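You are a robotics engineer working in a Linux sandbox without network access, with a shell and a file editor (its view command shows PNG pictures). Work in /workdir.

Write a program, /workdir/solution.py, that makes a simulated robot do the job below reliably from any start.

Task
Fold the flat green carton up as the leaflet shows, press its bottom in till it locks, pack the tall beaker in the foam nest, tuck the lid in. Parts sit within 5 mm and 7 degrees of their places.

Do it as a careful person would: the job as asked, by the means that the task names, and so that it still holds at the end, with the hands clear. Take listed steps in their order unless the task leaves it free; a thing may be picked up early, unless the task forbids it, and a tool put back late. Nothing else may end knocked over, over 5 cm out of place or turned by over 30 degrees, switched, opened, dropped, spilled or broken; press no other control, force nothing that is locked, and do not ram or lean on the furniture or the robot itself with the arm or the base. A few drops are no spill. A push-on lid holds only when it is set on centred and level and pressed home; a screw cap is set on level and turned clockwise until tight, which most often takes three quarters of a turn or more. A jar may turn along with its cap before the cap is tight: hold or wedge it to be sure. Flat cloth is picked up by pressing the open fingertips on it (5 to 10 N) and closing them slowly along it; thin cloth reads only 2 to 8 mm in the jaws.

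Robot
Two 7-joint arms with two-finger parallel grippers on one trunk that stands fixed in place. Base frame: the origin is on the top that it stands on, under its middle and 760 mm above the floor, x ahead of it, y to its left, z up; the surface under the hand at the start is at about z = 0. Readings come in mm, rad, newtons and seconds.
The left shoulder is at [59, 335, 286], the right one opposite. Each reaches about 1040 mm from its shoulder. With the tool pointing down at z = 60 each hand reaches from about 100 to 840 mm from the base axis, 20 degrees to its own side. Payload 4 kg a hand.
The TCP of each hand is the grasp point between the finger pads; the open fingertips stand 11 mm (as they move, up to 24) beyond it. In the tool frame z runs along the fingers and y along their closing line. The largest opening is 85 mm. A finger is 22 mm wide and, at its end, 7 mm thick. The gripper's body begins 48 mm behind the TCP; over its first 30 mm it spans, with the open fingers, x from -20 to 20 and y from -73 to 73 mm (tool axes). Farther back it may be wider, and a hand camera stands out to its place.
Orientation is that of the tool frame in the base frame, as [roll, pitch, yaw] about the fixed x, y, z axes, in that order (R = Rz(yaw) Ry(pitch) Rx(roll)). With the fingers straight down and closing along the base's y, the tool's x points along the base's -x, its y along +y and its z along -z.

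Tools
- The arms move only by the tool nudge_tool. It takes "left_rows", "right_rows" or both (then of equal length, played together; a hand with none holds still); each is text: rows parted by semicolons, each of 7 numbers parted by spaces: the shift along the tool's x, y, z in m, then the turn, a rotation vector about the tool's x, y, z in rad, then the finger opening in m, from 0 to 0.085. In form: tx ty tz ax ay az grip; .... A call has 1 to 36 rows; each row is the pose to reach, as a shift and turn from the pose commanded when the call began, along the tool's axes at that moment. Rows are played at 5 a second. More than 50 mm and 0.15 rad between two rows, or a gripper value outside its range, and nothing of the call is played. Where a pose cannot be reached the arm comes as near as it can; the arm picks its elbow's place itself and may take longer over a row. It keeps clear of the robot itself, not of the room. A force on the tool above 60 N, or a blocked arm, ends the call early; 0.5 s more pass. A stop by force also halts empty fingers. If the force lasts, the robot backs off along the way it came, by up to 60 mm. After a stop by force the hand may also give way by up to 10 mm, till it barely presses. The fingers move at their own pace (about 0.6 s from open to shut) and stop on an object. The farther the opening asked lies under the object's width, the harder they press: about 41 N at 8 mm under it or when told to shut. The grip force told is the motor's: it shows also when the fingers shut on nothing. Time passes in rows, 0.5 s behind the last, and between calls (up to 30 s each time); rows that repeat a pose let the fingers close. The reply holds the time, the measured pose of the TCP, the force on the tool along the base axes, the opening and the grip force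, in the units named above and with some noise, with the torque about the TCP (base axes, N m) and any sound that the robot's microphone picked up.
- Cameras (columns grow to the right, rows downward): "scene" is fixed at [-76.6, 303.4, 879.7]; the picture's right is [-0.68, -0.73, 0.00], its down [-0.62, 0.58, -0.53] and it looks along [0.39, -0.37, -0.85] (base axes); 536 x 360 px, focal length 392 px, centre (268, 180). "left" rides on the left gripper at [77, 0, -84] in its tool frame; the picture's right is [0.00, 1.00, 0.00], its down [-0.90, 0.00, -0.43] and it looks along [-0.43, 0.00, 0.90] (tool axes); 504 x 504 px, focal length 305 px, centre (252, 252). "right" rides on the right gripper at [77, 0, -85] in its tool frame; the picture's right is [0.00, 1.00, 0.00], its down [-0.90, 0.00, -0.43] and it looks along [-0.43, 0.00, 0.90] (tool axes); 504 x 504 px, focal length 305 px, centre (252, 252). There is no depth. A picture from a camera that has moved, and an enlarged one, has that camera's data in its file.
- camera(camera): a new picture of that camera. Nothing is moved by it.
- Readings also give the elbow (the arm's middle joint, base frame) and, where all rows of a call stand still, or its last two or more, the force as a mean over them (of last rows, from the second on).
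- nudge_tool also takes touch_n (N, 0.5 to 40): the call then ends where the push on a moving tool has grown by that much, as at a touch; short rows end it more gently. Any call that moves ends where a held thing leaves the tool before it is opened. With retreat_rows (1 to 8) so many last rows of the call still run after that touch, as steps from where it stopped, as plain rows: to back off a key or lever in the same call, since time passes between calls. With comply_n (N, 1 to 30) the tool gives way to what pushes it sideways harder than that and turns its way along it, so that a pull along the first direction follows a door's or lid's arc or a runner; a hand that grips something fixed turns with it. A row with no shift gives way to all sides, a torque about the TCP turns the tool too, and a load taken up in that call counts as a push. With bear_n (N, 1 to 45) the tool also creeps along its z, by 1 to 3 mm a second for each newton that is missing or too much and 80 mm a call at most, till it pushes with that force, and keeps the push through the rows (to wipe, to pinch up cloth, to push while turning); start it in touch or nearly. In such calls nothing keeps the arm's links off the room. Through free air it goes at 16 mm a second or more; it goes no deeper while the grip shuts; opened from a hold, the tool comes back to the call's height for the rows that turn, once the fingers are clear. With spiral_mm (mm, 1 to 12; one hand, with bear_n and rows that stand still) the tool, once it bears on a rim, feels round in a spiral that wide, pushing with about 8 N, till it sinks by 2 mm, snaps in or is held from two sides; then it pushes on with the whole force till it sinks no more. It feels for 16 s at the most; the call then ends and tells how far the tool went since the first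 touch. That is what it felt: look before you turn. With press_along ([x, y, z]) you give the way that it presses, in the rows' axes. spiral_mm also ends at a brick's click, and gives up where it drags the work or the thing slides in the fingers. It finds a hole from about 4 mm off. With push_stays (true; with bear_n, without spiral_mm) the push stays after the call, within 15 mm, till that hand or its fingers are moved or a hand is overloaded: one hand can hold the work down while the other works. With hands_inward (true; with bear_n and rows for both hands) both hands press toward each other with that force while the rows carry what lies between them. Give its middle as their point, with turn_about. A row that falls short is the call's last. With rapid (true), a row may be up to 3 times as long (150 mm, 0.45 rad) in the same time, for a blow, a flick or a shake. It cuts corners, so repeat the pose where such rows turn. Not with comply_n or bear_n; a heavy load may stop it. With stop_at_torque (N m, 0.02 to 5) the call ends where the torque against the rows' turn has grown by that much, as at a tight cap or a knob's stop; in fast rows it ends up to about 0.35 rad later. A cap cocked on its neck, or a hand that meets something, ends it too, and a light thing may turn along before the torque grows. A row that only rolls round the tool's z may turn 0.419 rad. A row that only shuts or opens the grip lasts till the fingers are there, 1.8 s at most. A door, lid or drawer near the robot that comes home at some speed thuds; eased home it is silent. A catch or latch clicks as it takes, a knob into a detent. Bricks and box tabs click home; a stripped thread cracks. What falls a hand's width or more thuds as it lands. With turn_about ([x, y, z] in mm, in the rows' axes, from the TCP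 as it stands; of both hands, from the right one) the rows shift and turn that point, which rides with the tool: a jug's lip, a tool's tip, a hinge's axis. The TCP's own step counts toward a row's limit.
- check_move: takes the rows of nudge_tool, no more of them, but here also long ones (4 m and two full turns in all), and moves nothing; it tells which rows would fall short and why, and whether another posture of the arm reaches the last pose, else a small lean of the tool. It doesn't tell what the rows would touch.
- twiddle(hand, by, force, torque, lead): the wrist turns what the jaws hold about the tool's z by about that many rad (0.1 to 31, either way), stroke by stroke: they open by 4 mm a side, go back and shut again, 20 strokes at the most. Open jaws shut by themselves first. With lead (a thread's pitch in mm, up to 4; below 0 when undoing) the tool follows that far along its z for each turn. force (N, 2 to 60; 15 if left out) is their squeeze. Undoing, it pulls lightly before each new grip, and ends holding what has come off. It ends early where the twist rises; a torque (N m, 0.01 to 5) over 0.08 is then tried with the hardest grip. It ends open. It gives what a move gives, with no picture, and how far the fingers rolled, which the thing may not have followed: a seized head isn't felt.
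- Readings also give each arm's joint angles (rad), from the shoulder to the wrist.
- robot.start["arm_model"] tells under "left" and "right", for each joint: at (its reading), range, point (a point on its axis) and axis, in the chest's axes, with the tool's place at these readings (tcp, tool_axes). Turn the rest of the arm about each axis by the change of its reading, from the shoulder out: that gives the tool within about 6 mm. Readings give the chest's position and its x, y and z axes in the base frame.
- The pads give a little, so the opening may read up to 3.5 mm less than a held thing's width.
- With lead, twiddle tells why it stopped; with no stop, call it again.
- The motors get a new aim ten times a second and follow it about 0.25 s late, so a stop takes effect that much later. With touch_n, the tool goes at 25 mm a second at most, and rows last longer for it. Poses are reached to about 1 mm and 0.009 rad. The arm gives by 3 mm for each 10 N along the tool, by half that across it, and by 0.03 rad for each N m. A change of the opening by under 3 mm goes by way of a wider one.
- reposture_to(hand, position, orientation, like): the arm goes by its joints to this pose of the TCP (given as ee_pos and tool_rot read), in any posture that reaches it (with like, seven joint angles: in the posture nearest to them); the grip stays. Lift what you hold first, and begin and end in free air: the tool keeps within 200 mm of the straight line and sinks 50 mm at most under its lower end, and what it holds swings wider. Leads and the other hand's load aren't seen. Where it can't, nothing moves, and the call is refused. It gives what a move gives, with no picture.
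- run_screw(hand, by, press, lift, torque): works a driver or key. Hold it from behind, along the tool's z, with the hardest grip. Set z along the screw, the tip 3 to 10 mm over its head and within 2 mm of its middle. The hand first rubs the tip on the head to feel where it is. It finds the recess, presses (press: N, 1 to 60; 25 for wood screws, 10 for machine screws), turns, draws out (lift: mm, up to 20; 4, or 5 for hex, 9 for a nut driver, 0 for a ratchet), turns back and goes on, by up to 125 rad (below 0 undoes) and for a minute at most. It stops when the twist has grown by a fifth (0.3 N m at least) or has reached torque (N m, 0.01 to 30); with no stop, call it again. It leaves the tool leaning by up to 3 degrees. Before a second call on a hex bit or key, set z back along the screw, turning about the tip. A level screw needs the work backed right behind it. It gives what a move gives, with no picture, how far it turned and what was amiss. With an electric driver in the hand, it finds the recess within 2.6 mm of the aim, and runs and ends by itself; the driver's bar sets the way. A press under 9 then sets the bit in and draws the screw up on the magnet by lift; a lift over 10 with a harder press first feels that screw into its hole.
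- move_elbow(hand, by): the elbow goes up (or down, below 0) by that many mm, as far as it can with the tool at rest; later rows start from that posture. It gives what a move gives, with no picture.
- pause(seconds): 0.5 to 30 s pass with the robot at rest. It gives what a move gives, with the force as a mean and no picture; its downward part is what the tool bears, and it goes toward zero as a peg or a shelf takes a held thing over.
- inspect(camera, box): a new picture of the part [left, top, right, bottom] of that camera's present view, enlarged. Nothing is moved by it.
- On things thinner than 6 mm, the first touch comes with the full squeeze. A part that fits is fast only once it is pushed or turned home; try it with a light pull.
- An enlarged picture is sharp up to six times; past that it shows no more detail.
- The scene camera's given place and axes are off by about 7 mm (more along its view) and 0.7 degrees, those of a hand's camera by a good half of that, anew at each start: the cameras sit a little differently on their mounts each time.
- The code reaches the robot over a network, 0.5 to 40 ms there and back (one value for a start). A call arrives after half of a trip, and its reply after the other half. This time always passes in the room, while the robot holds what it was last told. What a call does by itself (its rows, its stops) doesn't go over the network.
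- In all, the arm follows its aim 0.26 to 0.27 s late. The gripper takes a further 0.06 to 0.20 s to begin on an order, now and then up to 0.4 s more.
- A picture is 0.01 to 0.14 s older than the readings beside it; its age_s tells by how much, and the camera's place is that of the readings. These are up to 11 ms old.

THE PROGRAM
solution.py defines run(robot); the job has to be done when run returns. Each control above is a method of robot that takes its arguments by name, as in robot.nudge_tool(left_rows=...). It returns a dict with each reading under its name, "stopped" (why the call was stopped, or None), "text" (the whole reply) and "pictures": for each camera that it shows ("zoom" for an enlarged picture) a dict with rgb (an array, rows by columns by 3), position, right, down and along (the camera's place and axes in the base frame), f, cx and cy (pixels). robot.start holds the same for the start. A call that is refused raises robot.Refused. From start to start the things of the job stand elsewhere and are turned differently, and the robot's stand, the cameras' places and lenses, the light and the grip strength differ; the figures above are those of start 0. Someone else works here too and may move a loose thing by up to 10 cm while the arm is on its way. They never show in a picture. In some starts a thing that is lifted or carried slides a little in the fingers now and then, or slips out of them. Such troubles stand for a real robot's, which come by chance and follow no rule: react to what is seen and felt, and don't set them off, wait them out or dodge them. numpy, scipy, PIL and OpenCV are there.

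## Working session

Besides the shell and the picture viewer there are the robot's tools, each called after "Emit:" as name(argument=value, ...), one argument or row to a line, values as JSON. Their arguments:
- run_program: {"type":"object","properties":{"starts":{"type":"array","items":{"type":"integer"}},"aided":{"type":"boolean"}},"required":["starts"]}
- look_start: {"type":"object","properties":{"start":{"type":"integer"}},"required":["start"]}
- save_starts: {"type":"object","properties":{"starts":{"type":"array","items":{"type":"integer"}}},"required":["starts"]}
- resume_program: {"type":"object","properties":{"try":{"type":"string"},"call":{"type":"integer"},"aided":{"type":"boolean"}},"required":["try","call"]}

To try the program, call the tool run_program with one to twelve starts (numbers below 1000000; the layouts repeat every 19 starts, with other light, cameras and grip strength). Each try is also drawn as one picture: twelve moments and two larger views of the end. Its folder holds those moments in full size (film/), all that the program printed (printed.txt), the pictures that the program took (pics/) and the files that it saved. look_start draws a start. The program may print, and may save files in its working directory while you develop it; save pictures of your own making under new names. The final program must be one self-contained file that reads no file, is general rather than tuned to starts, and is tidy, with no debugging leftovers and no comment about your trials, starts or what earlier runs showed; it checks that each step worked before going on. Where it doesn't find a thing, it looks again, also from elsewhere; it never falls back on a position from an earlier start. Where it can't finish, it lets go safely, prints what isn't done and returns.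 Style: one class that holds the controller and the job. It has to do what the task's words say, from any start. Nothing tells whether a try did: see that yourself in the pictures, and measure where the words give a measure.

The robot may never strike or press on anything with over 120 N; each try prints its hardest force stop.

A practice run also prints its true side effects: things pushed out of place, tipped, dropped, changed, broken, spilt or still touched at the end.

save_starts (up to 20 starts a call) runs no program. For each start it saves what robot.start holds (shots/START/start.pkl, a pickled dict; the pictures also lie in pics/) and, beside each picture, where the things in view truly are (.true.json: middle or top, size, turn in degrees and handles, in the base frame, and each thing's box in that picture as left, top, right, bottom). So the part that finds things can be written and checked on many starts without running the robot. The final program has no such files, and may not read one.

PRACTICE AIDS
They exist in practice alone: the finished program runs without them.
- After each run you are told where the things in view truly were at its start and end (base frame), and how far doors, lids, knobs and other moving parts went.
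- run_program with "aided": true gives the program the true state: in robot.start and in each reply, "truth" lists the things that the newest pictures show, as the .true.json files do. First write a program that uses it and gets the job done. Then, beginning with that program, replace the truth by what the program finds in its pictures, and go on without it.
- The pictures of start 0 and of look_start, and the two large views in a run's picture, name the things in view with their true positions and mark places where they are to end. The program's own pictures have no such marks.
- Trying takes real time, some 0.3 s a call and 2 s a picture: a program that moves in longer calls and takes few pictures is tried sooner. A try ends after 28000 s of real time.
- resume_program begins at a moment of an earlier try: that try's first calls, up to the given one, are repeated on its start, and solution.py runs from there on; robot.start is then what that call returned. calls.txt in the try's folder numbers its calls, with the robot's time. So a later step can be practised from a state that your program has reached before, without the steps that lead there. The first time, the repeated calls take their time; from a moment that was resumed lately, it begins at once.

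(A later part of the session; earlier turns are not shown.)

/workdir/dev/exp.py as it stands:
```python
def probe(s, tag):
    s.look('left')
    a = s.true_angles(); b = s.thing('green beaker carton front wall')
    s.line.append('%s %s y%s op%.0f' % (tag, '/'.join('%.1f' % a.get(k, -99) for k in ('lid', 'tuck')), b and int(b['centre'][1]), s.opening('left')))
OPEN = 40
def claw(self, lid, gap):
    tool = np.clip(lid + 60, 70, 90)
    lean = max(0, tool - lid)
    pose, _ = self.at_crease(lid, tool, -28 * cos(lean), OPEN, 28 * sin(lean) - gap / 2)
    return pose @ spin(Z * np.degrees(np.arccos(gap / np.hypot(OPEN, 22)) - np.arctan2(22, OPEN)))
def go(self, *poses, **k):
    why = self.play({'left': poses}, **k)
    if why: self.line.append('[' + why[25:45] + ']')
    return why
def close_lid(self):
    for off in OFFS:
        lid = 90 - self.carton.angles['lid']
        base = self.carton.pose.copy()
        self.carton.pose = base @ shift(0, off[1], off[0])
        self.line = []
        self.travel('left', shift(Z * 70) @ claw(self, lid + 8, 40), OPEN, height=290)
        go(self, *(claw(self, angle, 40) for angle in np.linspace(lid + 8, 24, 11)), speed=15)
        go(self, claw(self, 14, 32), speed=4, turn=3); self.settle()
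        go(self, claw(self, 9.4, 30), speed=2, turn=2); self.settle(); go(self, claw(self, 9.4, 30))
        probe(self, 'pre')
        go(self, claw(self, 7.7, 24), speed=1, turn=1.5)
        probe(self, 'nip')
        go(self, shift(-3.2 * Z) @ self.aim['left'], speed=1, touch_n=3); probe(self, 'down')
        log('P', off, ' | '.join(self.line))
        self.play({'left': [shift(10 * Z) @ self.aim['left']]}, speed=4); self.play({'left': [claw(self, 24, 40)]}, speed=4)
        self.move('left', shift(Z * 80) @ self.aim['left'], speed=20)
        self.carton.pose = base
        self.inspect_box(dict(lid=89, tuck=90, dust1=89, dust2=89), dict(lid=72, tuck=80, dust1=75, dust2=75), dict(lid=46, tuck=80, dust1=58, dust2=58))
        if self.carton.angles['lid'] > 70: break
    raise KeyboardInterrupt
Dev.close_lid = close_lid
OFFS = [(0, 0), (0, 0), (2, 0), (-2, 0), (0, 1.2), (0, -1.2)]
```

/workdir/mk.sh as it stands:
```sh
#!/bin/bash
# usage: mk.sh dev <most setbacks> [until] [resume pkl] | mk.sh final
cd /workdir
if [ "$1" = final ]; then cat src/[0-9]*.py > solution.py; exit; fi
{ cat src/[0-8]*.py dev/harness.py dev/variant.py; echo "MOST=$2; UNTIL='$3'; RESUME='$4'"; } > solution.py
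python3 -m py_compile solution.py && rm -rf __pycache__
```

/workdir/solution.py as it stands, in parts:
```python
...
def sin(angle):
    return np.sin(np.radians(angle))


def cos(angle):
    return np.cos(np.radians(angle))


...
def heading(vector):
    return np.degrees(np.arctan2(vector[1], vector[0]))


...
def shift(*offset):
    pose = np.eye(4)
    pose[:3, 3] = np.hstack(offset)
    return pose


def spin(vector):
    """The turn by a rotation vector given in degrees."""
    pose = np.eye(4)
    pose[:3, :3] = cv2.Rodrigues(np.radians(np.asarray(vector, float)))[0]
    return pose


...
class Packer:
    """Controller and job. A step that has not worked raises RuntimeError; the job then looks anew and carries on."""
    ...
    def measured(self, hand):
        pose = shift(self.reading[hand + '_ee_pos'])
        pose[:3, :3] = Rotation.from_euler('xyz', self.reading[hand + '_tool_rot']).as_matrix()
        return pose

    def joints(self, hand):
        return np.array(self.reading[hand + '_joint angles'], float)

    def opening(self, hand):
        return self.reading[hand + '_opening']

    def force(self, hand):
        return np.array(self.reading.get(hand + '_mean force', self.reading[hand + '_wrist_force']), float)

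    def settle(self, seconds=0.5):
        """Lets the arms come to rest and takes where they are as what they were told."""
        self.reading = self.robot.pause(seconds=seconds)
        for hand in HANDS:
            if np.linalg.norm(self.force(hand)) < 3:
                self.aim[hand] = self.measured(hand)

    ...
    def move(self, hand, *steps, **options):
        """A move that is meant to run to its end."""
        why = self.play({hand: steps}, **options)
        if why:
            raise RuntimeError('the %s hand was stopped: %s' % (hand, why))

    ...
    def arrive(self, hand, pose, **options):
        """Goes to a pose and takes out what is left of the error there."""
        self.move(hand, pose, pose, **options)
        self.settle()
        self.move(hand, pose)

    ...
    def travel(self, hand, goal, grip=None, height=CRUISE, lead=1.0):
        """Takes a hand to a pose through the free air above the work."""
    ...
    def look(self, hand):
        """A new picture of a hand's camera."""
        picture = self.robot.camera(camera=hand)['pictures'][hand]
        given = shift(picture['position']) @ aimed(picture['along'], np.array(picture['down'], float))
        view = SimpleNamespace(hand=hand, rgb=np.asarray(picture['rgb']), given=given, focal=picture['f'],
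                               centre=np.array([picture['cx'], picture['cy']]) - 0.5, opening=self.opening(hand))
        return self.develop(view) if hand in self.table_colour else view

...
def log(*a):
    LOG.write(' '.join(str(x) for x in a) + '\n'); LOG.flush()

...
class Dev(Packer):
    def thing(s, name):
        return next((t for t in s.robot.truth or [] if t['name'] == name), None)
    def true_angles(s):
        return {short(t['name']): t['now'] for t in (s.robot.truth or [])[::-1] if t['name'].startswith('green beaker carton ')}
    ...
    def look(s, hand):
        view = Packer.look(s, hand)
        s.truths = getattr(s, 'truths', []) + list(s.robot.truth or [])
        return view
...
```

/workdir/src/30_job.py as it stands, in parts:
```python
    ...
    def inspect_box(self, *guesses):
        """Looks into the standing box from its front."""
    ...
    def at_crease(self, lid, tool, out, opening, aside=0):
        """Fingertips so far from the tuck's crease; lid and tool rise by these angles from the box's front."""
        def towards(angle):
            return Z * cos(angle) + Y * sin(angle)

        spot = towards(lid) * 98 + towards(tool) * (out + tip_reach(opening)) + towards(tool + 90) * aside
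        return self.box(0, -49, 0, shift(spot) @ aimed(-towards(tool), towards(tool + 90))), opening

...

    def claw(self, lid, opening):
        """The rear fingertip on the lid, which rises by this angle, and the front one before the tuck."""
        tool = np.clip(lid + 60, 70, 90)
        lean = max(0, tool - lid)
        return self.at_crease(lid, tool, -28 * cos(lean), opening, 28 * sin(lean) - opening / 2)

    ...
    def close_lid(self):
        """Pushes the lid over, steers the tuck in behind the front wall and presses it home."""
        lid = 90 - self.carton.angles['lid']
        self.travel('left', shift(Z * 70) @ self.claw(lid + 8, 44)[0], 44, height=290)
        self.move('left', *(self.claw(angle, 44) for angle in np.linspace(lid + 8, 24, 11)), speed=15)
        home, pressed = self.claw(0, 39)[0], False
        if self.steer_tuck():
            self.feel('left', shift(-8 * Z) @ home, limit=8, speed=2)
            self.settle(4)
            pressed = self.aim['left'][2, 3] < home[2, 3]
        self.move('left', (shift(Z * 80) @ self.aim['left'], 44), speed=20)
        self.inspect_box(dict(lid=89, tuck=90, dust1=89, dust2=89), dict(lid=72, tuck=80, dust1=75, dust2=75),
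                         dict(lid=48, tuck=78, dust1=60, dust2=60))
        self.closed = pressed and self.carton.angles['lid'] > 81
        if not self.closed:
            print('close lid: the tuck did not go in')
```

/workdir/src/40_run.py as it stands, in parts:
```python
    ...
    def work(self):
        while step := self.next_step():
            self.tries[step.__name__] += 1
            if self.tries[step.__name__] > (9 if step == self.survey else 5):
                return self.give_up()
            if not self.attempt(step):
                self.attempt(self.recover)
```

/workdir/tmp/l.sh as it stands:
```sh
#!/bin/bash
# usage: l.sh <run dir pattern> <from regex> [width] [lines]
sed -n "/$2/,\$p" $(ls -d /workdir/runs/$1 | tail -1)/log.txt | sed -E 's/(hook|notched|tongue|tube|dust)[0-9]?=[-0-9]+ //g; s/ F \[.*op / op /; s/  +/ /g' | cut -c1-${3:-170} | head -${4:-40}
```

```bash
cd /workdir; python - <<'E'
s=open('dev/exp.py').read()
s=s.replace("""        go(self, shift(-3.2 * Z) @ self.aim['left'], speed=1, touch_n=3); probe(self, 'down')
""","""        go(self, claw(self, 1, 24), speed=1, touch_n=3); self.settle()
        probe(self, 'down %.1f F%.1f' % (self.measured('left')[2, 3] - claw(self, 5, 24)[2, 3], self.force('left')[2]))
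""").replace("OFFS = [(0, 0), (0, 0), (2, 0), (-2, 0), (0, 1.2), (0, -1.2)]","OFFS = [(6, 0), (0, 3.5), (0, 2), (0, -2.5), (3.5, 0), (-3.5, 0), (0, 0)]")
s=s.replace("op%.0f' % (tag","' % (tag").replace(", s.opening('left')))","))").replace("why[25:45]","why[30:42]")
open('dev/exp.py','w').write(s)
E
./mk.sh dev 4 '' 074_start7023/ckpt_207_close_lid.pkl; cat dev/exp.py >> solution.py
```

```text
(no output)
```

Emit:
resume_program(
  try="074_start7023",
  call=207,
  aided=true,
)

```text
start 7023: the program ran to its end; ended at 517 s after 98 calls; force stops 0; side effects: none; picture: runs/076_start7023/film.png
truly, at the start (base frame, mm): green beaker carton middle [367.0, 103.0, 0.0], turned 138.0 degrees; foam nest middle [214.0, -166.0, 32.0], turned 139.0 degrees; tall beaker middle [393.0, -141.0, 54.0], turned -90.0 degrees; tuck flap middle [622.0, -121.0, 270.0], turned to 78.0 degrees (shut 90.0, open 0.0); front wall middle [618.0, -121.0, 178.0], turned to 90.0 degrees (shut 0.0, open 90.0); first dust flap middle [664.0, -156.0, 242.0], turned to 80.0 degrees (shut 90.0, open 0.0); side wall middle [667.0, -176.0, 179.0], turned to 90.0 degrees (shut 0.0, open 90.0); tuck flap middle [612.0, -115.0, 111.0], turned to 58.0 degrees (shut 90.0, open 0.0); lid middle [672.0, -122.0, 259.0], turned to 67.0 degrees (shut 90.0, open -15.0); boxed beaker leaflet middle [585.0, -353.0, 124.0], turned -90.0 degrees; notched bottom flap middle [648.0, -121.0, 123.0], turned to 89.8 degrees (shut 90.0, open 0.0); tuck flap middle [607.0, 113.0, 235.0], turned to 63.0 degrees (shut 90.0, open 0.0); lid middle [666.0, -115.0, 120.0], turned to 90.1 degrees (shut 90.0, open -15.0); front wall middle [616.0, -115.0, 58.0], turned to 90.0 degrees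 (shut 0.0, open 90.0); other side wall middle [669.0, -67.0, 179.0], turned to 90.0 degrees (shut 0.0, open 90.0); side wall middle [666.0, -59.0, 179.0], turned to 89.9 degrees (shut 0.0, open 90.0)
truly, at the end (base frame, mm): green beaker carton middle [374.0, 113.0, 60.0], turned 170.0 degrees; green beaker carton lid middle [383.0, 161.0, 124.0], turned to 84.7 degrees (shut 90.0, open 0.0); green beaker carton tuck flap middle [392.0, 209.0, 119.0], turned to 93.6 degrees (shut 90.0, open 0.0); green beaker carton front wall middle [391.0, 210.0, 58.0], turned to 89.2 degrees (shut 90.0, open 4.0); green beaker carton side wall middle [329.0, 171.0, 59.0], turned to 89.2 degrees (shut 90.0, open 4.0); green beaker carton other side wall middle [436.0, 152.0, 59.0], turned to 89.2 degrees (shut 90.0, open 4.0); front wall middle [611.0, 113.0, 178.0], turned to 89.9 degrees (shut 0.0, open 90.0); lid middle [660.0, 113.0, 242.0], turned to 87.2 degrees (shut 90.0, open -15.0); tuck flap middle [620.0, 235.0, 133.0], turned to 86.0 degrees (shut 90.0, open 0.0); tuck flap middle [620.0, -4.0, 267.0], turned to 87.0 degrees (shut 90.0, open 0.0); tuck flap middle [613.0, 117.0, 111.0], turned to 58.0 degrees (shut 90.0, open 0.0); green beaker carton notched bottom flap middle [386.0, 182.0, 3.0], turned to 89.8 degrees (shut 90.0, open 0.0); tuck flap middle [618.0, 351.0, 141.0], turned to 87.0 degrees (shut 90.0, open 0.0); second hooked bottom flap middle [323.0, 353.0, 38.0], turned to 3.6 degrees (shut 90.0, open 0.0); gift carton blank middle [400.0, 375.0, 38.0], turned -90.0 degrees; notched bottom flap middle [641.0, 113.0, 122.0], turned to 89.9 degrees (shut 90.0, open 0.0)
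truly, parts that move: tuck flap turns from 90 (shut) to 0 (open) degrees: 78 at the start, 78 to 78 on the way, 78 at the end; front wall turns from 0 (shut) to 90 (open) degrees: 90 at the start, 90 to 90 on the way, 90 at the end; first dust flap turns from 90 (shut) to 0 (open) degrees: 80 at the start, 80 to 80 on the way, 80 at the end; side wall turns from 0 (shut) to 90 (open) degrees: 90 at the start, 90 to 90 on the way, 90 at the end; tuck flap turns from 90 (shut) to 0 (open) degrees: 58 at the start, 58 to 58 on the way, 58 at the end; lid turns from 90 (shut) to -15 (open) degrees: 67 at the start, 67 to 67 on the way, 67 at the end; notched bottom flap turns from 90 (shut) to 0 (open) degrees: 89.8 at the start, 89.8 to 89.9 on the way, 89.9 at the end; tuck flap turns from 90 (shut) to 0 (open) degrees: 63 at the start, 63 to 63 on the way, 63 at the end
```

```bash
cd /workdir; grep -E "^P|SETB|Error|ELBOW" $(ls -d runs/*_start7023 | tail -1)/log.txt | cut -c1-200; grep "see c" $(ls -d runs/*_start7023 | tail -1)/log.txt | sed 's/.*moved/moved/; s/dust.*lid/lid/' | cut -c1-90
```

```text
P (6, 0) pre 79.5/85.0 yNone  | nip 81.2/87.6 yNone  | down -4.9 F0.4 87.1/80.2 yNone 
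P (0, 3.5) pre 75.5/95.8 y219  | nip 77.7/107.9 yNone  | [the force on] | down 0.2 F2.0 79.8/108.4 yNone 
P (0, 2) pre 76.8/93.5 y217  | nip 78.4/105.6 yNone  | down -4.1 F2.5 84.4/103.2 yNone 
P (0, -2.5) pre 80.2/92.8 y214  | nip 82.2/103.4 yNone  | [the force on] | down 0.5 F0.6 84.6/101.9 yNone 
P (3.5, 0) pre 79.4/85.1 yNone  | nip 80.9/98.4 yNone  | [the force on] | down -2.0 F0.7 84.7/96.1 yNone 
moved [ 0. -0. -1.] err [-1.   0.8 -0.8] [ 1. -1. -0.] lid=48 tuck=76(84)
moved [-1. -0. -2.] err [-0.8  0.8 -0.2] [ 1.  0. -0.] lid=48 tuck=78(85)
moved [-1.  0. -3.] err [-0.4  0.9 -0.9] [ 1. -1. -0.] lid=49 tuck=77(85)
moved [-2. -0. -3.] err [-0.5  0.9 -0.3] [ 1.  0. -0.] lid=48 tuck=79(85)
moved [-0.  0. -0.] err [-0.8  1.  -0.7] [ 1. -0. -0.] lid=84 tuck=91
```

```bash
cd /workdir; cat tmp/ed.py; python - <<'E'
s=open('src/30_job.py').read()
a=s.index("    def claw(self, lid, opening):"); b=s.index("        self.inspect_box(dict(lid=89, tuck=90")
new='''    def claw(self, lid, gap=40):
        """The rear fingertip on the lid, which rises by this angle, and the front one before the tuck.

        Shutting fingers would kick the box away, so they stay 40 mm open and roll until their corners leave the gap."""
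        tool = np.clip(lid + 60, 70, 90)
        lean = max(0, tool - lid)
        roll = np.degrees(np.arccos(gap / np.hypot(40, 22))) - heading((40, 22))
        return self.at_crease(lid, tool, -28 * cos(lean), 40, 28 * sin(lean) - gap / 2)[0] @ spin(Z * roll)

    def steer_tuck(self):
        """Nips the tuck inward where its edge is past the dust flaps but still over the rim, and lowers it.

        Tells whether it went in: only then does the front finger come down on the rim."""
        self.move('left', self.claw(14, 32), speed=4, turn=3)
        self.arrive('left', self.claw(9.4, 30), speed=2, turn=2)
        self.move('left', self.claw(7.7, 24), speed=1, turn=1.5)
        touched = self.feel('left', self.claw(-0.5, 24), limit=3, speed=1)
        return touched and self.aim['left'][2, 3] < self.claw(5, 24)[2, 3]

    def close_lid(self):
        """Pushes the lid over, steers the tuck in behind the front wall and presses it home."""
        lid, pressed = 90 - self.carton.angles['lid'], False
        self.travel('left', shift(Z * 70) @ self.claw(lid + 8), 40, height=290)
        self.move('left', *(self.claw(angle) for angle in np.linspace(lid + 8, 24, 11)), speed=15)
        if self.steer_tuck():
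            self.move('left', self.claw(4.5), speed=2, turn=3)
            self.feel('left', shift(-8 * Z) @ self.claw(0), limit=8, speed=2)
            self.settle(4)
            pressed = self.aim['left'][2, 3] < self.claw(0)[2, 3]
        else:
            self.move('left', self.claw(18), speed=3, turn=3)
        self.move('left', shift(Z * 80) @ self.aim['left'], speed=20)
'''
open('src/30_job.py','w').write(s[:a]+new+s[b:])
s=open('src/40_run.py').read()
old="(9 if step == self.survey else 5)"
assert old in s
open('src/40_run.py','w').write(s.replace(old,"(9 if step in (self.survey, self.close_lid) else 5)"))
E
cat > dev/exp.py <<'E'

def probe(s, tag):
    s.look('left')
    a = s.true_angles(); b = s.thing('green beaker carton front wall')
    log('  P', tag, '/'.join('%.1f' % a.get(k, -99) for k in ('lid', 'tuck')), 'z %.1f %.1f' % (s.aim['left'][2, 3] - s.claw(5, 24)[2, 3], s.aim['left'][2, 3] - s.claw(0)[2, 3]), 'F', s.force('left'), 'elbow', s.reading['left_elbow'][1], 'q7 %.2f' % s.joints('left')[6])
def feel(s, *a, **k):
    if s.step == 'close_lid': probe(s, 'before')
    out = Packer.feel(s, *a, **k)
    if s.step == 'close_lid': probe(s, out)
    return out
Dev.feel = feel
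E
./mk.sh dev 4 '' 074_start7023/ckpt_207_close_lid.pkl; cat dev/exp.py >> solution.py; awk 'length>120' src/*.py
```

```text
def sub(name, *pairs):
    f='/workdir/src/'+name; s=open(f).read()
    for a,b in zip(pairs[::2],pairs[1::2]):
        assert a in s, (name,a[:60])
        s=s.replace(a,b)
    open(f,'w').write(s)
def method(name, title, text):
    import re
    f='/workdir/src/'+name; s=open(f).read()
    m=re.search(r'(    @staticmethod\n)?    def %s\(.*?(?=\n    def |\n    @|\n    # ---|\Z)'%title, s, re.S); assert m, title
    open(f,'w').write(s[:m.start()]+text.strip('\n')+'\n'+s[m.end():])
```

Emit:
resume_program(
  try="074_start7023",
  call=207,
  aided=true,
)

```text
start 7023: the program ran to its end; ended at 423 s after 23 calls; force stops 0; side effects: none; picture: runs/077_start7023/film.png
truly, at the start (base frame, mm): green beaker carton middle [367.0, 103.0, 0.0], turned 138.0 degrees; foam nest middle [214.0, -166.0, 32.0], turned 139.0 degrees; tall beaker middle [393.0, -141.0, 54.0], turned -90.0 degrees; tuck flap middle [622.0, -121.0, 270.0], turned to 78.0 degrees (shut 90.0, open 0.0); front wall middle [618.0, -121.0, 178.0], turned to 90.0 degrees (shut 0.0, open 90.0); first dust flap middle [664.0, -156.0, 242.0], turned to 80.0 degrees (shut 90.0, open 0.0); side wall middle [667.0, -176.0, 179.0], turned to 90.0 degrees (shut 0.0, open 90.0); tuck flap middle [612.0, -115.0, 111.0], turned to 58.0 degrees (shut 90.0, open 0.0); lid middle [672.0, -122.0, 259.0], turned to 67.0 degrees (shut 90.0, open -15.0); boxed beaker leaflet middle [585.0, -353.0, 124.0], turned -90.0 degrees; notched bottom flap middle [648.0, -121.0, 123.0], turned to 89.8 degrees (shut 90.0, open 0.0); tuck flap middle [607.0, 113.0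, 235.0], turned to 63.0 degrees (shut 90.0, open 0.0); lid middle [666.0, -115.0, 120.0], turned to 90.1 degrees (shut 90.0, open -15.0); front wall middle [616.0, -115.0, 58.0], turned to 90.0 degrees (shut 0.0, open 90.0); other side wall middle [669.0, -67.0, 179.0], turned to 90.0 degrees (shut 0.0, open 90.0); side wall middle [666.0, -59.0, 179.0], turned to 89.9 degrees (shut 0.0, open 90.0)
truly, at the end (base frame, mm): green beaker carton middle [378.0, 117.0, 60.0], turned 173.0 degrees; green beaker carton lid middle [384.0, 166.0, 120.0], turned to 90.1 degrees (shut 90.0, open 0.0); green beaker carton first dust flap middle [349.0, 174.0, 119.0], turned to 90.0 degrees (shut 90.0, open 0.0); green beaker carton tuck flap middle [389.0, 215.0, 110.0], turned to 89.4 degrees (shut 90.0, open 0.0); green beaker carton front wall middle [388.0, 216.0, 58.0], turned to 89.3 degrees (shut 90.0, open 4.0); green beaker carton side wall middle [329.0, 173.0, 59.0], turned to 89.3 degrees (shut 90.0, open 4.0); front wall middle [611.0, 113.0, 178.0], turned to 89.9 degrees (shut 0.0, open 90.0); lid middle [660.0, 113.0, 242.0], turned to 87.2 degrees (shut 90.0, open -15.0); tuck flap middle [620.0, 235.0, 133.0], turned to 86.0 degrees (shut 90.0, open 0.0); other side wall middle [661.0, 167.0, 180.0], turned to 89.9 degrees (shut 0.0, open 90.0); tuck flap middle [620.0, -4.0, 267.0], turned to 87.0 degrees (shut 90.0, open 0.0); green beaker carton notched bottom flap middle [385.0, 187.0, 3.0], turned to 89.8 degrees (shut 90.0, open 0.0); tuck flap middle [613.0, 117.0, 111.0], turned to 58.0 degrees (shut 90.0, open 0.0); tuck flap middle [618.0, 351.0, 141.0], turned to 87.0 degrees (shut 90.0, open 0.0); second hooked bottom flap middle [323.0, 353.0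, 38.0], turned to 3.6 degrees (shut 90.0, open 0.0); gift carton blank middle [400.0, 375.0, 38.0], turned -90.0 degrees
truly, parts that move: tuck flap turns from 90 (shut) to 0 (open) degrees: 78 at the start, 78 to 78 on the way, 78 at the end; front wall turns from 0 (shut) to 90 (open) degrees: 90 at the start, 90 to 90 on the way, 90 at the end; first dust flap turns from 90 (shut) to 0 (open) degrees: 80 at the start, 80 to 80 on the way, 80 at the end; side wall turns from 0 (shut) to 90 (open) degrees: 90 at the start, 90 to 90 on the way, 90 at the end; tuck flap turns from 90 (shut) to 0 (open) degrees: 58 at the start, 58 to 58 on the way, 58 at the end; lid turns from 90 (shut) to -15 (open) degrees: 67 at the start, 67 to 67 on the way, 67 at the end; notched bottom flap turns from 90 (shut) to 0 (open) degrees: 89.8 at the start, 89.8 to 89.8 on the way, 89.8 at the end; tuck flap turns from 90 (shut) to 0 (open) degrees: 63 at the start, 63 to 63 on the way, 63 at the end
```

```bash
cd /workdir; tmp/l.sh '*_start7023' '^close_lid' 170 20; grep " P " $(ls -d runs/*_start7023 | tail -1)/log.txt
```

```text
close_lid call 207 t 371.0
 P before 80.6/103.7 z 3.3 12.2 F [0.5 1. 1.4] elbow 359.4 q7 0.84
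 P True 84.6/103.2 z -1.8 7.1 F [0. 0.1 0.3] elbow 362.2 q7 0.84
 P before 84.6/93.6 z -3.4 5.5 F [0.6 0.3 0. ] elbow 347.6 q7 0.41
 P True 90.1/89.4 z -11.5 -2.6 F [-0.9 0.1 2.2] elbow 353.2 q7 0.43
 see c228 cart standing 0.90/57 0.90/55 0.87/52 moved [-0. 0. -3.] err [ 1.7 0.9 -0.5] [ 0. 1. -0.] lid=86 tuck=90
 after c228 t406 lid=90 tuck=89 ([378.0, 117.0, 60.0], 173.0, 90) op 85.4 84.7
 closed c228 t406 lid=90 tuck=89 ([378.0, 117.0, 60.0], 173.0, 90) op 85.4 84.7
 end nest beaker c230 t423 lid=90 tuck=89 ([378.0, 117.0, 60.0], 173.0, 90) op 85.4 84.7
FINISHED 422.6
  P before 80.6/103.7 z 3.3 12.2 F [0.5 1.  1.4] elbow 359.4 q7 0.84
  P True 84.6/103.2 z -1.8 7.1 F [0.  0.1 0.3] elbow 362.2 q7 0.84
  P before 84.6/93.6 z -3.4 5.5 F [0.6 0.3 0. ] elbow 347.6 q7 0.41
  P True 90.1/89.4 z -11.5 -2.6 F [-0.9  0.1  2.2] elbow 353.2 q7 0.43
```

```bash
cd /workdir; cp -r src tmp/src_v12; ./mk.sh dev 4; cat dev/exp.py >> solution.py
```

```text
(no output)
```

Emit:
run_program(
  starts=[7030,7032,7039,7042,7044,7047],
  aided=true,
)

```text
start 7030: the program ran to its end; ended at 414 s after 227 calls; force stops 0; side effects: none; picture: runs/078_start7030/film.png
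truly, at the start (base frame, mm): green beaker carton middle [248.0, 69.0, 0.0], turned 44.0 degrees; foam nest middle [198.0, -94.0, 32.0], turned -68.0 degrees; tall beaker middle [344.0, -71.0, 54.0], turned -138.0 degrees; tuck flap middle [557.0, 163.0, 235.0], turned to 63.0 degrees (shut 90.0, open 0.0); tuck flap middle [572.0, -71.0, 270.0], turned to 78.0 degrees (shut 90.0, open 0.0); front wall middle [568.0, -71.0, 178.0], turned to 90.0 degrees (shut 0.0, open 90.0); front wall middle [561.0, 163.0, 178.0], turned to 89.9 degrees (shut 0.0, open 90.0); first dust flap middle [614.0, -106.0, 242.0], turned to 80.0 degrees (shut 90.0, open 0.0); side wall middle [617.0, -126.0, 179.0], turned to 90.0 degrees (shut 0.0, open 90.0); lid middle [610.0, 163.0, 242.0], turned to 87.2 degrees (shut 90.0, open -15.0); lid middle [622.0, -72.0, 259.0], turned to 67.0 degrees (shut 90.0, open -15.0); tuck flap middle [570.0, 46.0, 267.0], turned to 87.0 degrees (shut 90.0, open 0.0); tuck flap middle [562.0, -65.0, 111.0], turned to 58.0 degrees (shut 90.0, open 0.0); second dust flap middle [616.0, -37.0, 242.0], turned to 80.0 degrees (shut 90.0, open 0.0); notched bottom flap middle [598.0, -71.0, 123.0], turned to 89.8 degrees (shut 90.0, open 0.0); other side wall middle [611.0, 217.0, 180.0], turned to 89.9 degrees (shut 0.0, open 90.0)
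truly, at the end (base frame, mm): green beaker carton lid middle [387.0, 204.0, 120.0], turned to 90.1 degrees (shut 90.0, open 0.0); tuck flap middle [557.0, 163.0, 235.0], turned to 63.0 degrees (shut 90.0, open 0.0); green beaker carton first dust flap middle [352.0, 210.0, 119.0], turned to 90.0 degrees (shut 90.0, open 0.0); green beaker carton tuck flap middle [390.0, 253.0, 110.0], turned to 89.4 degrees (shut 90.0, open 0.0); front wall middle [561.0, 163.0, 178.0], turned to 89.9 degrees (shut 0.0, open 90.0); lid middle [610.0, 163.0, 242.0], turned to 87.2 degrees (shut 90.0, open -15.0); green beaker carton front wall middle [389.0, 254.0, 58.0], turned to 89.3 degrees (shut 90.0, open 4.0); tuck flap middle [570.0, 285.0, 133.0], turned to 86.0 degrees (shut 90.0, open 0.0); other side wall middle [611.0, 217.0, 180.0], turned to 89.9 degrees (shut 0.0, open 90.0); green beaker carton side wall middle [332.0, 208.0, 59.0], turned to 89.3 degrees (shut 90.0, open 4.0); tuck flap middle [570.0, 46.0, 267.0], turned to 87.0 degrees (shut 90.0, open 0.0); tuck flap middle [563.0, 167.0, 111.0], turned to 58.0 degrees (shut 90.0, open 0.0); second dust flap middle [613.0, 81.0, 242.0], turned to 80.0 degrees (shut 90.0, open 0.0); notched bottom flap middle [591.0, 163.0, 122.0], turned to 89.9 degrees (shut 90.0, open 0.0); tuck flap middle [568.0, 401.0, 141.0], turned to 87.0 degrees (shut 90.0, open 0.0); lid middle [620.0, 283.0, 131.0], turned to 76.5 degrees (shut 90.0, open -15.0)
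truly, parts that move: tuck flap turns from 90 (shut) to 0 (open) degrees: 63 at the start, 63 to 63 on the way, 63 at the end; tuck flap turns from 90 (shut) to 0 (open) degrees: 78 at the start, 78 to 78 on the way, 78 at the end; front wall turns from 0 (shut) to 90 (open) degrees: 90 at the start, 90 to 90 on the way, 90 at the end; front wall turns from 0 (shut) to 90 (open) degrees: 89.9 at the start, 89.9 to 89.9 on the way, 89.9 at the end; first dust flap turns from 90 (shut) to 0 (open) degrees: 80 at the start, 80 to 88.5 on the way, 80 at the end; side wall turns from 0 (shut) to 90 (open) degrees: 90 at the start, 90 to 90 on the way, 90 at the end; lid turns from 90 (shut) to -15 (open) degrees: 87.2 at the start, 87.2 to 87.2 on the way, 87.2 at the end; lid turns from 90 (shut) to -15 (open) degrees: 67 at the start, 67 to 67 on the way, 67 at the end

start 7032: the program ran to its end; ended at 426 s after 231 calls; force stops 0; side effects: none; picture: runs/078_start7032/film.png
truly, at the start (base frame, mm): green beaker carton middle [291.0, 129.0, 0.0], turned 38.0 degrees; foam nest middle [257.0, -135.0, 32.0], turned 76.0 degrees; tall beaker middle [418.0, -169.0, 54.0], turned -132.0 degrees; tuck flap middle [622.0, -121.0, 270.0], turned to 78.0 degrees (shut 90.0, open 0.0); front wall middle [618.0, -121.0, 178.0], turned to 90.0 degrees (shut 0.0, open 90.0); first dust flap middle [665.0, -156.0, 242.0], turned to 80.0 degrees (shut 90.0, open 0.0); side wall middle [667.0, -176.0, 179.0], turned to 90.0 degrees (shut 0.0, open 90.0); lid middle [672.0, -122.0, 259.0], turned to 67.0 degrees (shut 90.0, open -15.0); tuck flap middle [612.0, -115.0, 111.0], turned to 58.0 degrees (shut 90.0, open 0.0); second dust flap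 middle [666.0, -87.0, 242.0], turned to 80.0 degrees (shut 90.0, open 0.0); notched bottom flap middle [648.0, -121.0, 123.0], turned to 89.8 degrees (shut 90.0, open 0.0); other side wall middle [669.0, -67.0, 179.0], turned to 90.0 degrees (shut 0.0, open 90.0); lid middle [666.0, -115.0, 120.0], turned to 90.1 degrees (shut 90.0, open -15.0); side wall middle [666.0, -58.0, 179.0], turned to 89.9 degrees (shut 0.0, open 90.0); first dust flap middle [662.0, -39.0, 242.0], turned to 80.0 degrees (shut 90.0, open 0.0); tuck flap middle [620.0, -4.0, 267.0], turned to 87.0 degrees (shut 90.0, open 0.0)
truly, at the end (base frame, mm): green beaker carton lid middle [383.0, 168.0, 120.0], turned to 90.1 degrees (shut 90.0, open 0.0); green beaker carton first dust flap middle [349.0, 174.0, 119.0], turned to 90.0 degrees (shut 90.0, open 0.0); green beaker carton tuck flap middle [387.0, 216.0, 110.0], turned to 89.4 degrees (shut 90.0, open 0.0); tuck flap middle [607.0, 113.0, 235.0], turned to 63.0 degrees (shut 90.0, open 0.0); green beaker carton front wall middle [386.0, 217.0, 58.0], turned to 89.3 degrees (shut 90.0, open 4.0); green beaker carton side wall middle [328.0, 172.0, 59.0], turned to 89.3 degrees (shut 90.0, open 4.0); front wall middle [611.0, 113.0, 178.0], turned to 89.9 degrees (shut 0.0, open 90.0); lid middle [660.0, 113.0, 242.0], turned to 87.2 degrees (shut 90.0, open -15.0); tuck flap middle [620.0, 235.0, 133.0], turned to 86.0 degrees (shut 90.0, open 0.0); other side wall middle [661.0, 168.0, 180.0], turned to 89.9 degrees (shut 0.0, open 90.0); tuck flap middle [620.0, -4.0, 267.0], turned to 87.0 degrees (shut 90.0, open 0.0); green beaker carton notched bottom flap middle [384.0, 188.0, 3.0], turned to 89.8 degrees (shut 90.0, open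 0.0); tuck flap middle [613.0, 118.0, 111.0], turned to 58.0 degrees (shut 90.0, open 0.0); tuck flap middle [618.0, 351.0, 141.0], turned to 87.0 degrees (shut 90.0, open 0.0); second dust flap middle [663.0, 31.0, 242.0], turned to 80.0 degrees (shut 90.0, open 0.0); notched bottom flap middle [641.0, 114.0, 122.0], turned to 89.9 degrees (shut 90.0, open 0.0)
truly, parts that move: tuck flap turns from 90 (shut) to 0 (open) degrees: 78 at the start, 78 to 78 on the way, 78 at the end; front wall turns from 0 (shut) to 90 (open) degrees: 90 at the start, 89.9 to 90 on the way, 89.9 at the end; first dust flap turns from 90 (shut) to 0 (open) degrees: 80 at the start, 80 to 80 on the way, 80 at the end; side wall turns from 0 (shut) to 90 (open) degrees: 90 at the start, 90 to 90 on the way, 90 at the end; lid turns from 90 (shut) to -15 (open) degrees: 67 at the start, 67 to 67 on the way, 67 at the end; tuck flap turns from 90 (shut) to 0 (open) degrees: 58 at the start, 58 to 58 on the way, 58 at the end; second dust flap turns from 90 (shut) to 0 (open) degrees: 80 at the start, 80 to 80 on the way, 80 at the end; notched bottom flap turns from 90 (shut) to 0 (open) degrees: 89.8 at the start, 89.8 to 89.9 on the way, 89.9 at the end

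start 7039: the program ran to its end; ended at 428 s after 232 calls; force stops 0; side effects: none; picture: runs/078_start7039/film.png
truly, at the start (base frame, mm): green beaker carton middle [264.0, 116.0, 0.0], turned -21.0 degrees; foam nest middle [228.0, -182.0, 32.0], turned 119.0 degrees; tall beaker middle [340.0, -157.0, 54.0], turned 87.0 degrees; tuck flap middle [607.0, 113.0, 235.0], turned to 63.0 degrees (shut 90.0, open 0.0); front wall middle [611.0, 113.0, 178.0], turned to 89.9 degrees (shut 0.0, open 90.0); tuck flap middle [622.0, -121.0, 270.0], turned to 78.0 degrees (shut 90.0, open 0.0); front wall middle [618.0, -121.0, 178.0], turned to 90.0 degrees (shut 0.0, open 90.0); first dust flap middle [665.0, -156.0, 242.0], turned to 80.0 degrees (shut 90.0, open 0.0); side wall middle [667.0, -176.0, 179.0], turned to 90.0 degrees (shut 0.0, open 90.0); tuck flap middle [620.0, -4.0, 267.0], turned to 87.0 degrees (shut 90.0, open 0.0); tuck flap middle [612.0, -115.0, 111.0], turned to 58.0 degrees (shut 90.0, open 0.0); tuck flap middle [613.0, 118.0, 111.0], turned to 58.0 degrees (shut 90.0, open 0.0); front wall middle [616.0, -4.0, 178.0], turned to 89.9 degrees (shut 0.0, open 90.0); other side wall middle [661.0, 168.0, 180.0], turned to 89.9 degrees (shut 0.0, open 90.0); lid middle [672.0, -122.0, 259.0], turned to 67.0 degrees (shut 90.0, open -15.0); boxed beaker leaflet middle [649.0, -365.0, 124.0], turned -92.0 degrees
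truly, at the end (base frame, mm): green beaker carton lid middle [385.0, 174.0, 120.0], turned to 90.1 degrees (shut 90.0, open 0.0); green beaker carton first dust flap middle [350.0, 180.0, 119.0], turned to 90.0 degrees (shut 90.0, open 0.0); green beaker carton tuck flap middle [389.0, 222.0, 110.0], turned to 89.4 degrees (shut 90.0, open 0.0); tuck flap middle [607.0, 113.0, 235.0], turned to 63.0 degrees (shut 90.0, open 0.0); green beaker carton front wall middle [388.0, 223.0, 58.0], turned to 89.3 degrees (shut 90.0, open 4.0); green beaker carton side wall middle [330.0, 179.0, 59.0], turned to 89.3 degrees (shut 90.0, open 4.0); front wall middle [611.0, 113.0, 178.0], turned to 89.9 degrees (shut 0.0, open 90.0); lid middle [660.0, 113.0, 242.0], turned to 87.2 degrees (shut 90.0, open -15.0); other side wall middle [661.0, 168.0, 180.0], turned to 89.9 degrees (shut 0.0, open 90.0); green beaker carton notched bottom flap middle [385.0, 194.0, 3.0], turned to 89.8 degrees (shut 90.0, open 0.0); tuck flap middle [620.0, -4.0, 267.0], turned to 87.0 degrees (shut 90.0, open 0.0); tuck flap middle [613.0, 118.0, 111.0], turned to 58.0 degrees (shut 90.0, open 0.0); gift carton blank middle [373.0, 368.0, 30.0], turned -98.0 degrees; lid middle [465.0, 324.0, 12.0], turned to 2.4 degrees (shut 90.0, open -15.0); gift carton blank middle [360.0, 355.0, 15.0], turned -106.0 degrees; notched bottom flap middle [641.0, 114.0, 122.0], turned to 89.9 degrees (shut 90.0, open 0.0)
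truly, parts that move: tuck flap turns from 90 (shut) to 0 (open) degrees: 63 at the start, 63 to 63 on the way, 63 at the end; front wall turns from 0 (shut) to 90 (open) degrees: 89.9 at the start, 89.9 to 89.9 on the way, 89.9 at the end; tuck flap turns from 90 (shut) to 0 (open) degrees: 78 at the start, 78 to 78 on the way, 78 at the end; front wall turns from 0 (shut) to 90 (open) degrees: 90 at the start, 90 to 90 on the way, 90 at the end; first dust flap turns from 90 (shut) to 0 (open) degrees: 80 at the start, 12.5 to 88.5 on the way, 80 at the end; side wall turns from 0 (shut) to 90 (open) degrees: 90 at the start, 89.9 to 90 on the way, 90 at the end; tuck flap turns from 90 (shut) to 0 (open) degrees: 87 at the start, 87 to 87 on the way, 87 at the end; tuck flap turns from 90 (shut) to 0 (open) degrees: 58 at the start, 58 to 58 on the way, 58 at the end

start 7042: the program ran to its end; ended at 425 s after 230 calls; force stops 0; side effects: none; picture: runs/078_start7042/film.png
truly, at the start (base frame, mm): green beaker carton middle [367.0, 103.0, 0.0], turned 138.0 degrees; foam nest middle [214.0, -166.0, 32.0], turned 139.0 degrees; tall beaker middle [393.0, -141.0, 54.0], turned -90.0 degrees; tuck flap middle [622.0, -121.0, 270.0], turned to 78.0 degrees (shut 90.0, open 0.0); tuck flap middle [607.0, 113.0, 235.0], turned to 63.0 degrees (shut 90.0, open 0.0); first dust flap middle [664.0, -156.0, 242.0], turned to 80.0 degrees (shut 90.0, open 0.0); boxed beaker leaflet middle [585.0, -353.0, 124.0], turned -90.0 degrees; front wall middle [618.0, -121.0, 178.0], turned to 90.0 degrees (shut 0.0, open 90.0); side wall middle [667.0, -176.0, 179.0], turned to 90.0 degrees (shut 0.0, open 90.0); second dust flap middle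 [658.0, 147.0, 239.0], turned to 88.5 degrees (shut 90.0, open 0.0); front wall middle [611.0, 113.0, 178.0], turned to 89.9 degrees (shut 0.0, open 90.0); lid middle [672.0, -122.0, 259.0], turned to 67.0 degrees (shut 90.0, open -15.0); lid middle [660.0, 113.0, 242.0], turned to 87.2 degrees (shut 90.0, open -15.0); tuck flap middle [612.0, -115.0, 111.0], turned to 58.0 degrees (shut 90.0, open 0.0); second dust flap middle [666.0, -87.0, 242.0], turned to 80.0 degrees (shut 90.0, open 0.0); tuck flap middle [620.0, -4.0, 267.0], turned to 87.0 degrees (shut 90.0, open 0.0)
truly, at the end (base frame, mm): green beaker carton lid middle [385.0, 173.0, 120.0], turned to 90.1 degrees (shut 90.0, open 0.0); green beaker carton first dust flap middle [350.0, 180.0, 119.0], turned to 90.0 degrees (shut 90.0, open 0.0); green beaker carton tuck flap middle [389.0, 222.0, 110.0], turned to 89.4 degrees (shut 90.0, open 0.0); tuck flap middle [607.0, 113.0, 235.0], turned to 63.0 degrees (shut 90.0, open 0.0); green beaker carton front wall middle [388.0, 223.0, 58.0], turned to 89.3 degrees (shut 90.0, open 4.0); green beaker carton side wall middle [330.0, 178.0, 59.0], turned to 89.3 degrees (shut 90.0, open 4.0); front wall middle [611.0, 113.0, 178.0], turned to 89.9 degrees (shut 0.0, open 90.0); tuck flap middle [620.0, 235.0, 133.0], turned to 86.0 degrees (shut 90.0, open 0.0); lid middle [660.0, 113.0, 242.0], turned to 87.2 degrees (shut 90.0, open -15.0); other side wall middle [661.0, 167.0, 180.0], turned to 89.9 degrees (shut 0.0, open 90.0); green beaker carton notched bottom flap middle [385.0, 193.0, 3.0], turned to 89.8 degrees (shut 90.0, open 0.0); tuck flap middle [620.0, -4.0, 267.0], turned to 87.0 degrees (shut 90.0, open 0.0); tuck flap middle [618.0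, 351.0, 141.0], turned to 87.0 degrees (shut 90.0, open 0.0); tuck flap middle [613.0, 117.0, 111.0], turned to 58.0 degrees (shut 90.0, open 0.0); lid middle [465.0, 324.0, 12.0], turned to 2.4 degrees (shut 90.0, open -15.0); notched bottom flap middle [641.0, 113.0, 122.0], turned to 89.9 degrees (shut 90.0, open 0.0)
truly, parts that move: tuck flap turns from 90 (shut) to 0 (open) degrees: 78 at the start, 78 to 78 on the way, 78 at the end; tuck flap turns from 90 (shut) to 0 (open) degrees: 63 at the start, 63 to 63 on the way, 63 at the end; first dust flap turns from 90 (shut) to 0 (open) degrees: 80 at the start, 80 to 88.5 on the way, 80 at the end; front wall turns from 0 (shut) to 90 (open) degrees: 90 at the start, 90 to 90 on the way, 90 at the end; side wall turns from 0 (shut) to 90 (open) degrees: 90 at the start, 90 to 90 on the way, 90 at the end; second dust flap turns from 90 (shut) to 0 (open) degrees: 88.5 at the start, 88.5 to 88.5 on the way, 88.5 at the end; front wall turns from 0 (shut) to 90 (open) degrees: 89.9 at the start, 89.9 to 89.9 on the way, 89.9 at the end; lid turns from 90 (shut) to -15 (open) degrees: 67 at the start, 67 to 67 on the way, 67 at the end

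start 7044: the program ran to its end; ended at 424 s after 227 calls; force stops 0; side effects: none; picture: runs/078_start7044/film.png
truly, at the start (base frame, mm): foam nest middle [159.0, 147.0, 32.0], turned 5.0 degrees; tall beaker middle [351.0, 91.0, 54.0], turned -157.0 degrees; tuck flap middle [570.0, 535.0, 133.0], turned to 86.0 degrees (shut 90.0, open 0.0); tuck flap middle [557.0, 413.0, 235.0], turned to 63.0 degrees (shut 90.0, open 0.0); tuck flap middle [569.0, 651.0, 141.0], turned to 87.0 degrees (shut 90.0, open 0.0); other side wall middle [612.0, 467.0, 180.0], turned to 89.9 degrees (shut 0.0, open 90.0); lid middle [620.0, 533.0, 131.0], turned to 76.5 degrees (shut 90.0, open -15.0); front wall middle [561.0, 413.0, 178.0], turned to 89.9 degrees (shut 0.0, open 90.0); first dust flap middle [611.0, 615.0, 121.0], turned to 82.0 degrees (shut 90.0, open 0.0); lid middle [611.0, 413.0, 242.0], turned to 87.2 degrees (shut 90.0, open -15.0); lid middle [618.0, 649.0, 135.0], turned to 72.0 degrees (shut 90.0, open -15.0); second dust flap middle [614.0, 451.0, 119.0], turned to 89.9 degrees (shut 90.0, open 0.0); front wall middle [569.0, 535.0, 58.0], turned to 90.0 degrees (shut 0.0, open 90.0); tuck flap middle [563.0, 417.0, 111.0], turned to 58.0 degrees (shut 90.0, open 0.0); second dust flap middle [614.0, 684.0, 121.0], turned to 82.0 degrees (shut 90.0, open 0.0); second hooked bottom flap middle [628.0, 448.0, 122.0], turned to 89.7 degrees (shut 90.0, open 0.0)
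truly, at the end (base frame, mm): green beaker carton lid middle [342.0, 271.0, 120.0], turned to 90.1 degrees (shut 90.0, open 0.0); green beaker carton first dust flap middle [307.0, 277.0, 119.0], turned to 90.0 degrees (shut 90.0, open 0.0); green beaker carton tuck flap middle [344.0, 320.0, 110.0], turned to 89.4 degrees (shut 90.0, open 0.0); tuck flap middle [570.0, 296.0, 267.0], turned to 87.0 degrees (shut 90.0, open 0.0); green beaker carton front wall middle [343.0, 321.0, 58.0], turned to 89.3 degrees (shut 90.0, open 4.0); front wall middle [566.0, 296.0, 178.0], turned to 89.9 degrees (shut 0.0, open 90.0); tuck flap middle [572.0, 179.0, 270.0], turned to 78.0 degrees (shut 90.0, open 0.0); front wall middle [561.0, 413.0, 178.0], turned to 89.9 degrees (shut 0.0, open 90.0); lid middle [619.0, 296.0, 258.0], turned to 68.5 degrees (shut 90.0, open -15.0); front wall middle [568.0, 179.0, 178.0], turned to 90.0 degrees (shut 0.0, open 90.0); second dust flap middle [616.0, 213.0, 242.0], turned to 80.0 degrees (shut 90.0, open 0.0); tuck flap middle [562.0, 302.0, 111.0], turned to 58.0 degrees (shut 90.0, open 0.0); lid middle [622.0, 178.0, 259.0], turned to 67.0 degrees (shut 90.0, open -15.0); other side wall middle [619.0, 233.0, 179.0], turned to 90.0 degrees (shut 0.0, open 90.0); green beaker carton notched bottom flap middle [341.0, 292.0, 3.0], turned to 89.8 degrees (shut 90.0, open 0.0); notched bottom flap middle [596.0, 296.0, 122.0], turned to 89.9 degrees (shut 90.0, open 0.0)
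truly, parts that move: tuck flap turns from 90 (shut) to 0 (open) degrees: 86 at the start, 86 to 86 on the way, 86 at the end; tuck flap turns from 90 (shut) to 0 (open) degrees: 63 at the start, 63 to 63 on the way, 63 at the end; tuck flap turns from 90 (shut) to 0 (open) degrees: 87 at the start, 87 to 87 on the way, 87 at the end; other side wall turns from 0 (shut) to 90 (open) degrees: 89.9 at the start, 89.9 to 90 on the way, 90 at the end; lid turns from 90 (shut) to -15 (open) degrees: 76.5 at the start, 76.5 to 76.5 on the way, 76.5 at the end; front wall turns from 0 (shut) to 90 (open) degrees: 89.9 at the start, 89.9 to 89.9 on the way, 89.9 at the end; first dust flap turns from 90 (shut) to 0 (open) degrees: 82 at the start, 80 to 82 on the way, 80 at the end; lid turns from 90 (shut) to -15 (open) degrees: 87.2 at the start, 87.2 to 87.2 on the way, 87.2 at the end

start 7047: the program ran to its end; ended at 449 s after 244 calls; force stops 0; side effects: none; picture: runs/078_start7047/film.png
truly, at the start (base frame, mm): green beaker carton middle [349.0, 408.0, 0.0], turned -175.0 degrees; foam nest middle [220.0, 149.0, 32.0], turned 174.0 degrees; tall beaker middle [319.0, 87.0, 54.0], turned 69.0 degrees; tuck flap middle [557.0, 413.0, 235.0], turned to 63.0 degrees (shut 90.0, open 0.0); front wall middle [561.0, 413.0, 178.0], turned to 89.9 degrees (shut 0.0, open 90.0); tuck flap middle [570.0, 535.0, 133.0], turned to 86.0 degrees (shut 90.0, open 0.0); other side wall middle [611.0, 468.0, 180.0], turned to 89.9 degrees (shut 0.0, open 90.0); lid middle [610.0, 413.0, 242.0], turned to 87.2 degrees (shut 90.0, open -15.0); tuck flap middle [563.0, 418.0, 111.0], turned to 58.0 degrees (shut 90.0, open 0.0); lid middle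 [620.0, 533.0, 131.0], turned to 76.5 degrees (shut 90.0, open -15.0); first dust flap middle [615.0, 499.0, 121.0], turned to 84.5 degrees (shut 90.0, open 0.0); notched bottom flap middle [591.0, 414.0, 122.0], turned to 89.9 degrees (shut 90.0, open 0.0); second dust flap middle [614.0, 451.0, 119.0], turned to 89.9 degrees (shut 90.0, open 0.0); tuck flap middle [568.0, 651.0, 141.0], turned to 87.0 degrees (shut 90.0, open 0.0); second hooked bottom flap middle [628.0, 448.0, 122.0], turned to 89.7 degrees (shut 90.0, open 0.0); lid middle [617.0, 417.0, 120.0], turned to 90.1 degrees (shut 90.0, open -15.0)
truly, at the end (base frame, mm): green beaker carton middle [336.0, 224.0, 60.0], turned 175.0 degrees; green beaker carton lid middle [340.0, 273.0, 120.0], turned to 90.1 degrees (shut 90.0, open 0.0); green beaker carton first dust flap middle [306.0, 279.0, 119.0], turned to 90.0 degrees (shut 90.0, open 0.0); green beaker carton tuck flap middle [345.0, 321.0, 110.0], turned to 89.4 degrees (shut 90.0, open 0.0); tuck flap middle [570.0, 296.0, 267.0], turned to 87.0 degrees (shut 90.0, open 0.0); tuck flap middle [557.0, 413.0, 235.0], turned to 63.0 degrees (shut 90.0, open 0.0); green beaker carton front wall middle [344.0, 322.0, 58.0], turned to 89.3 degrees (shut 90.0, open 4.0); front wall middle [566.0, 296.0, 178.0], turned to 89.9 degrees (shut 0.0, open 90.0); tuck flap middle [572.0, 179.0, 270.0], turned to 78.0 degrees (shut 90.0, open 0.0); green beaker carton side wall middle [285.0, 278.0, 59.0], turned to 89.3 degrees (shut 90.0, open 4.0); front wall middle [561.0, 413.0, 178.0], turned to 89.9 degrees (shut 0.0, open 90.0); second dust flap middle [613.0, 331.0, 242.0], turned to 80.0 degrees (shut 90.0, open 0.0); lid middle [619.0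, 296.0, 258.0], turned to 68.5 degrees (shut 90.0, open -15.0); first dust flap middle [612.0, 261.0, 242.0], turned to 80.0 degrees (shut 90.0, open 0.0); lid middle [610.0, 413.0, 242.0], turned to 87.2 degrees (shut 90.0, open -15.0); front wall middle [568.0, 179.0, 178.0], turned to 90.0 degrees (shut 0.0, open 90.0)
truly, parts that move: tuck flap turns from 90 (shut) to 0 (open) degrees: 63 at the start, 63 to 63 on the way, 63 at the end; front wall turns from 0 (shut) to 90 (open) degrees: 89.9 at the start, 89.9 to 90 on the way, 89.9 at the end; tuck flap turns from 90 (shut) to 0 (open) degrees: 86 at the start, 86 to 86 on the way, 86 at the end; other side wall turns from 0 (shut) to 90 (open) degrees: 89.9 at the start, 89.9 to 90 on the way, 89.9 at the end; lid turns from 90 (shut) to -15 (open) degrees: 87.2 at the start, 87.2 to 87.2 on the way, 87.2 at the end; tuck flap turns from 90 (shut) to 0 (open) degrees: 58 at the start, 58 to 58 on the way, 58 at the end; lid turns from 90 (shut) to -15 (open) degrees: 76.5 at the start, 76.5 to 76.5 on the way, 76.5 at the end; first dust flap turns from 90 (shut) to 0 (open) degrees: 84.5 at the start, 80 to 84.5 on the way, 80 at the end
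```

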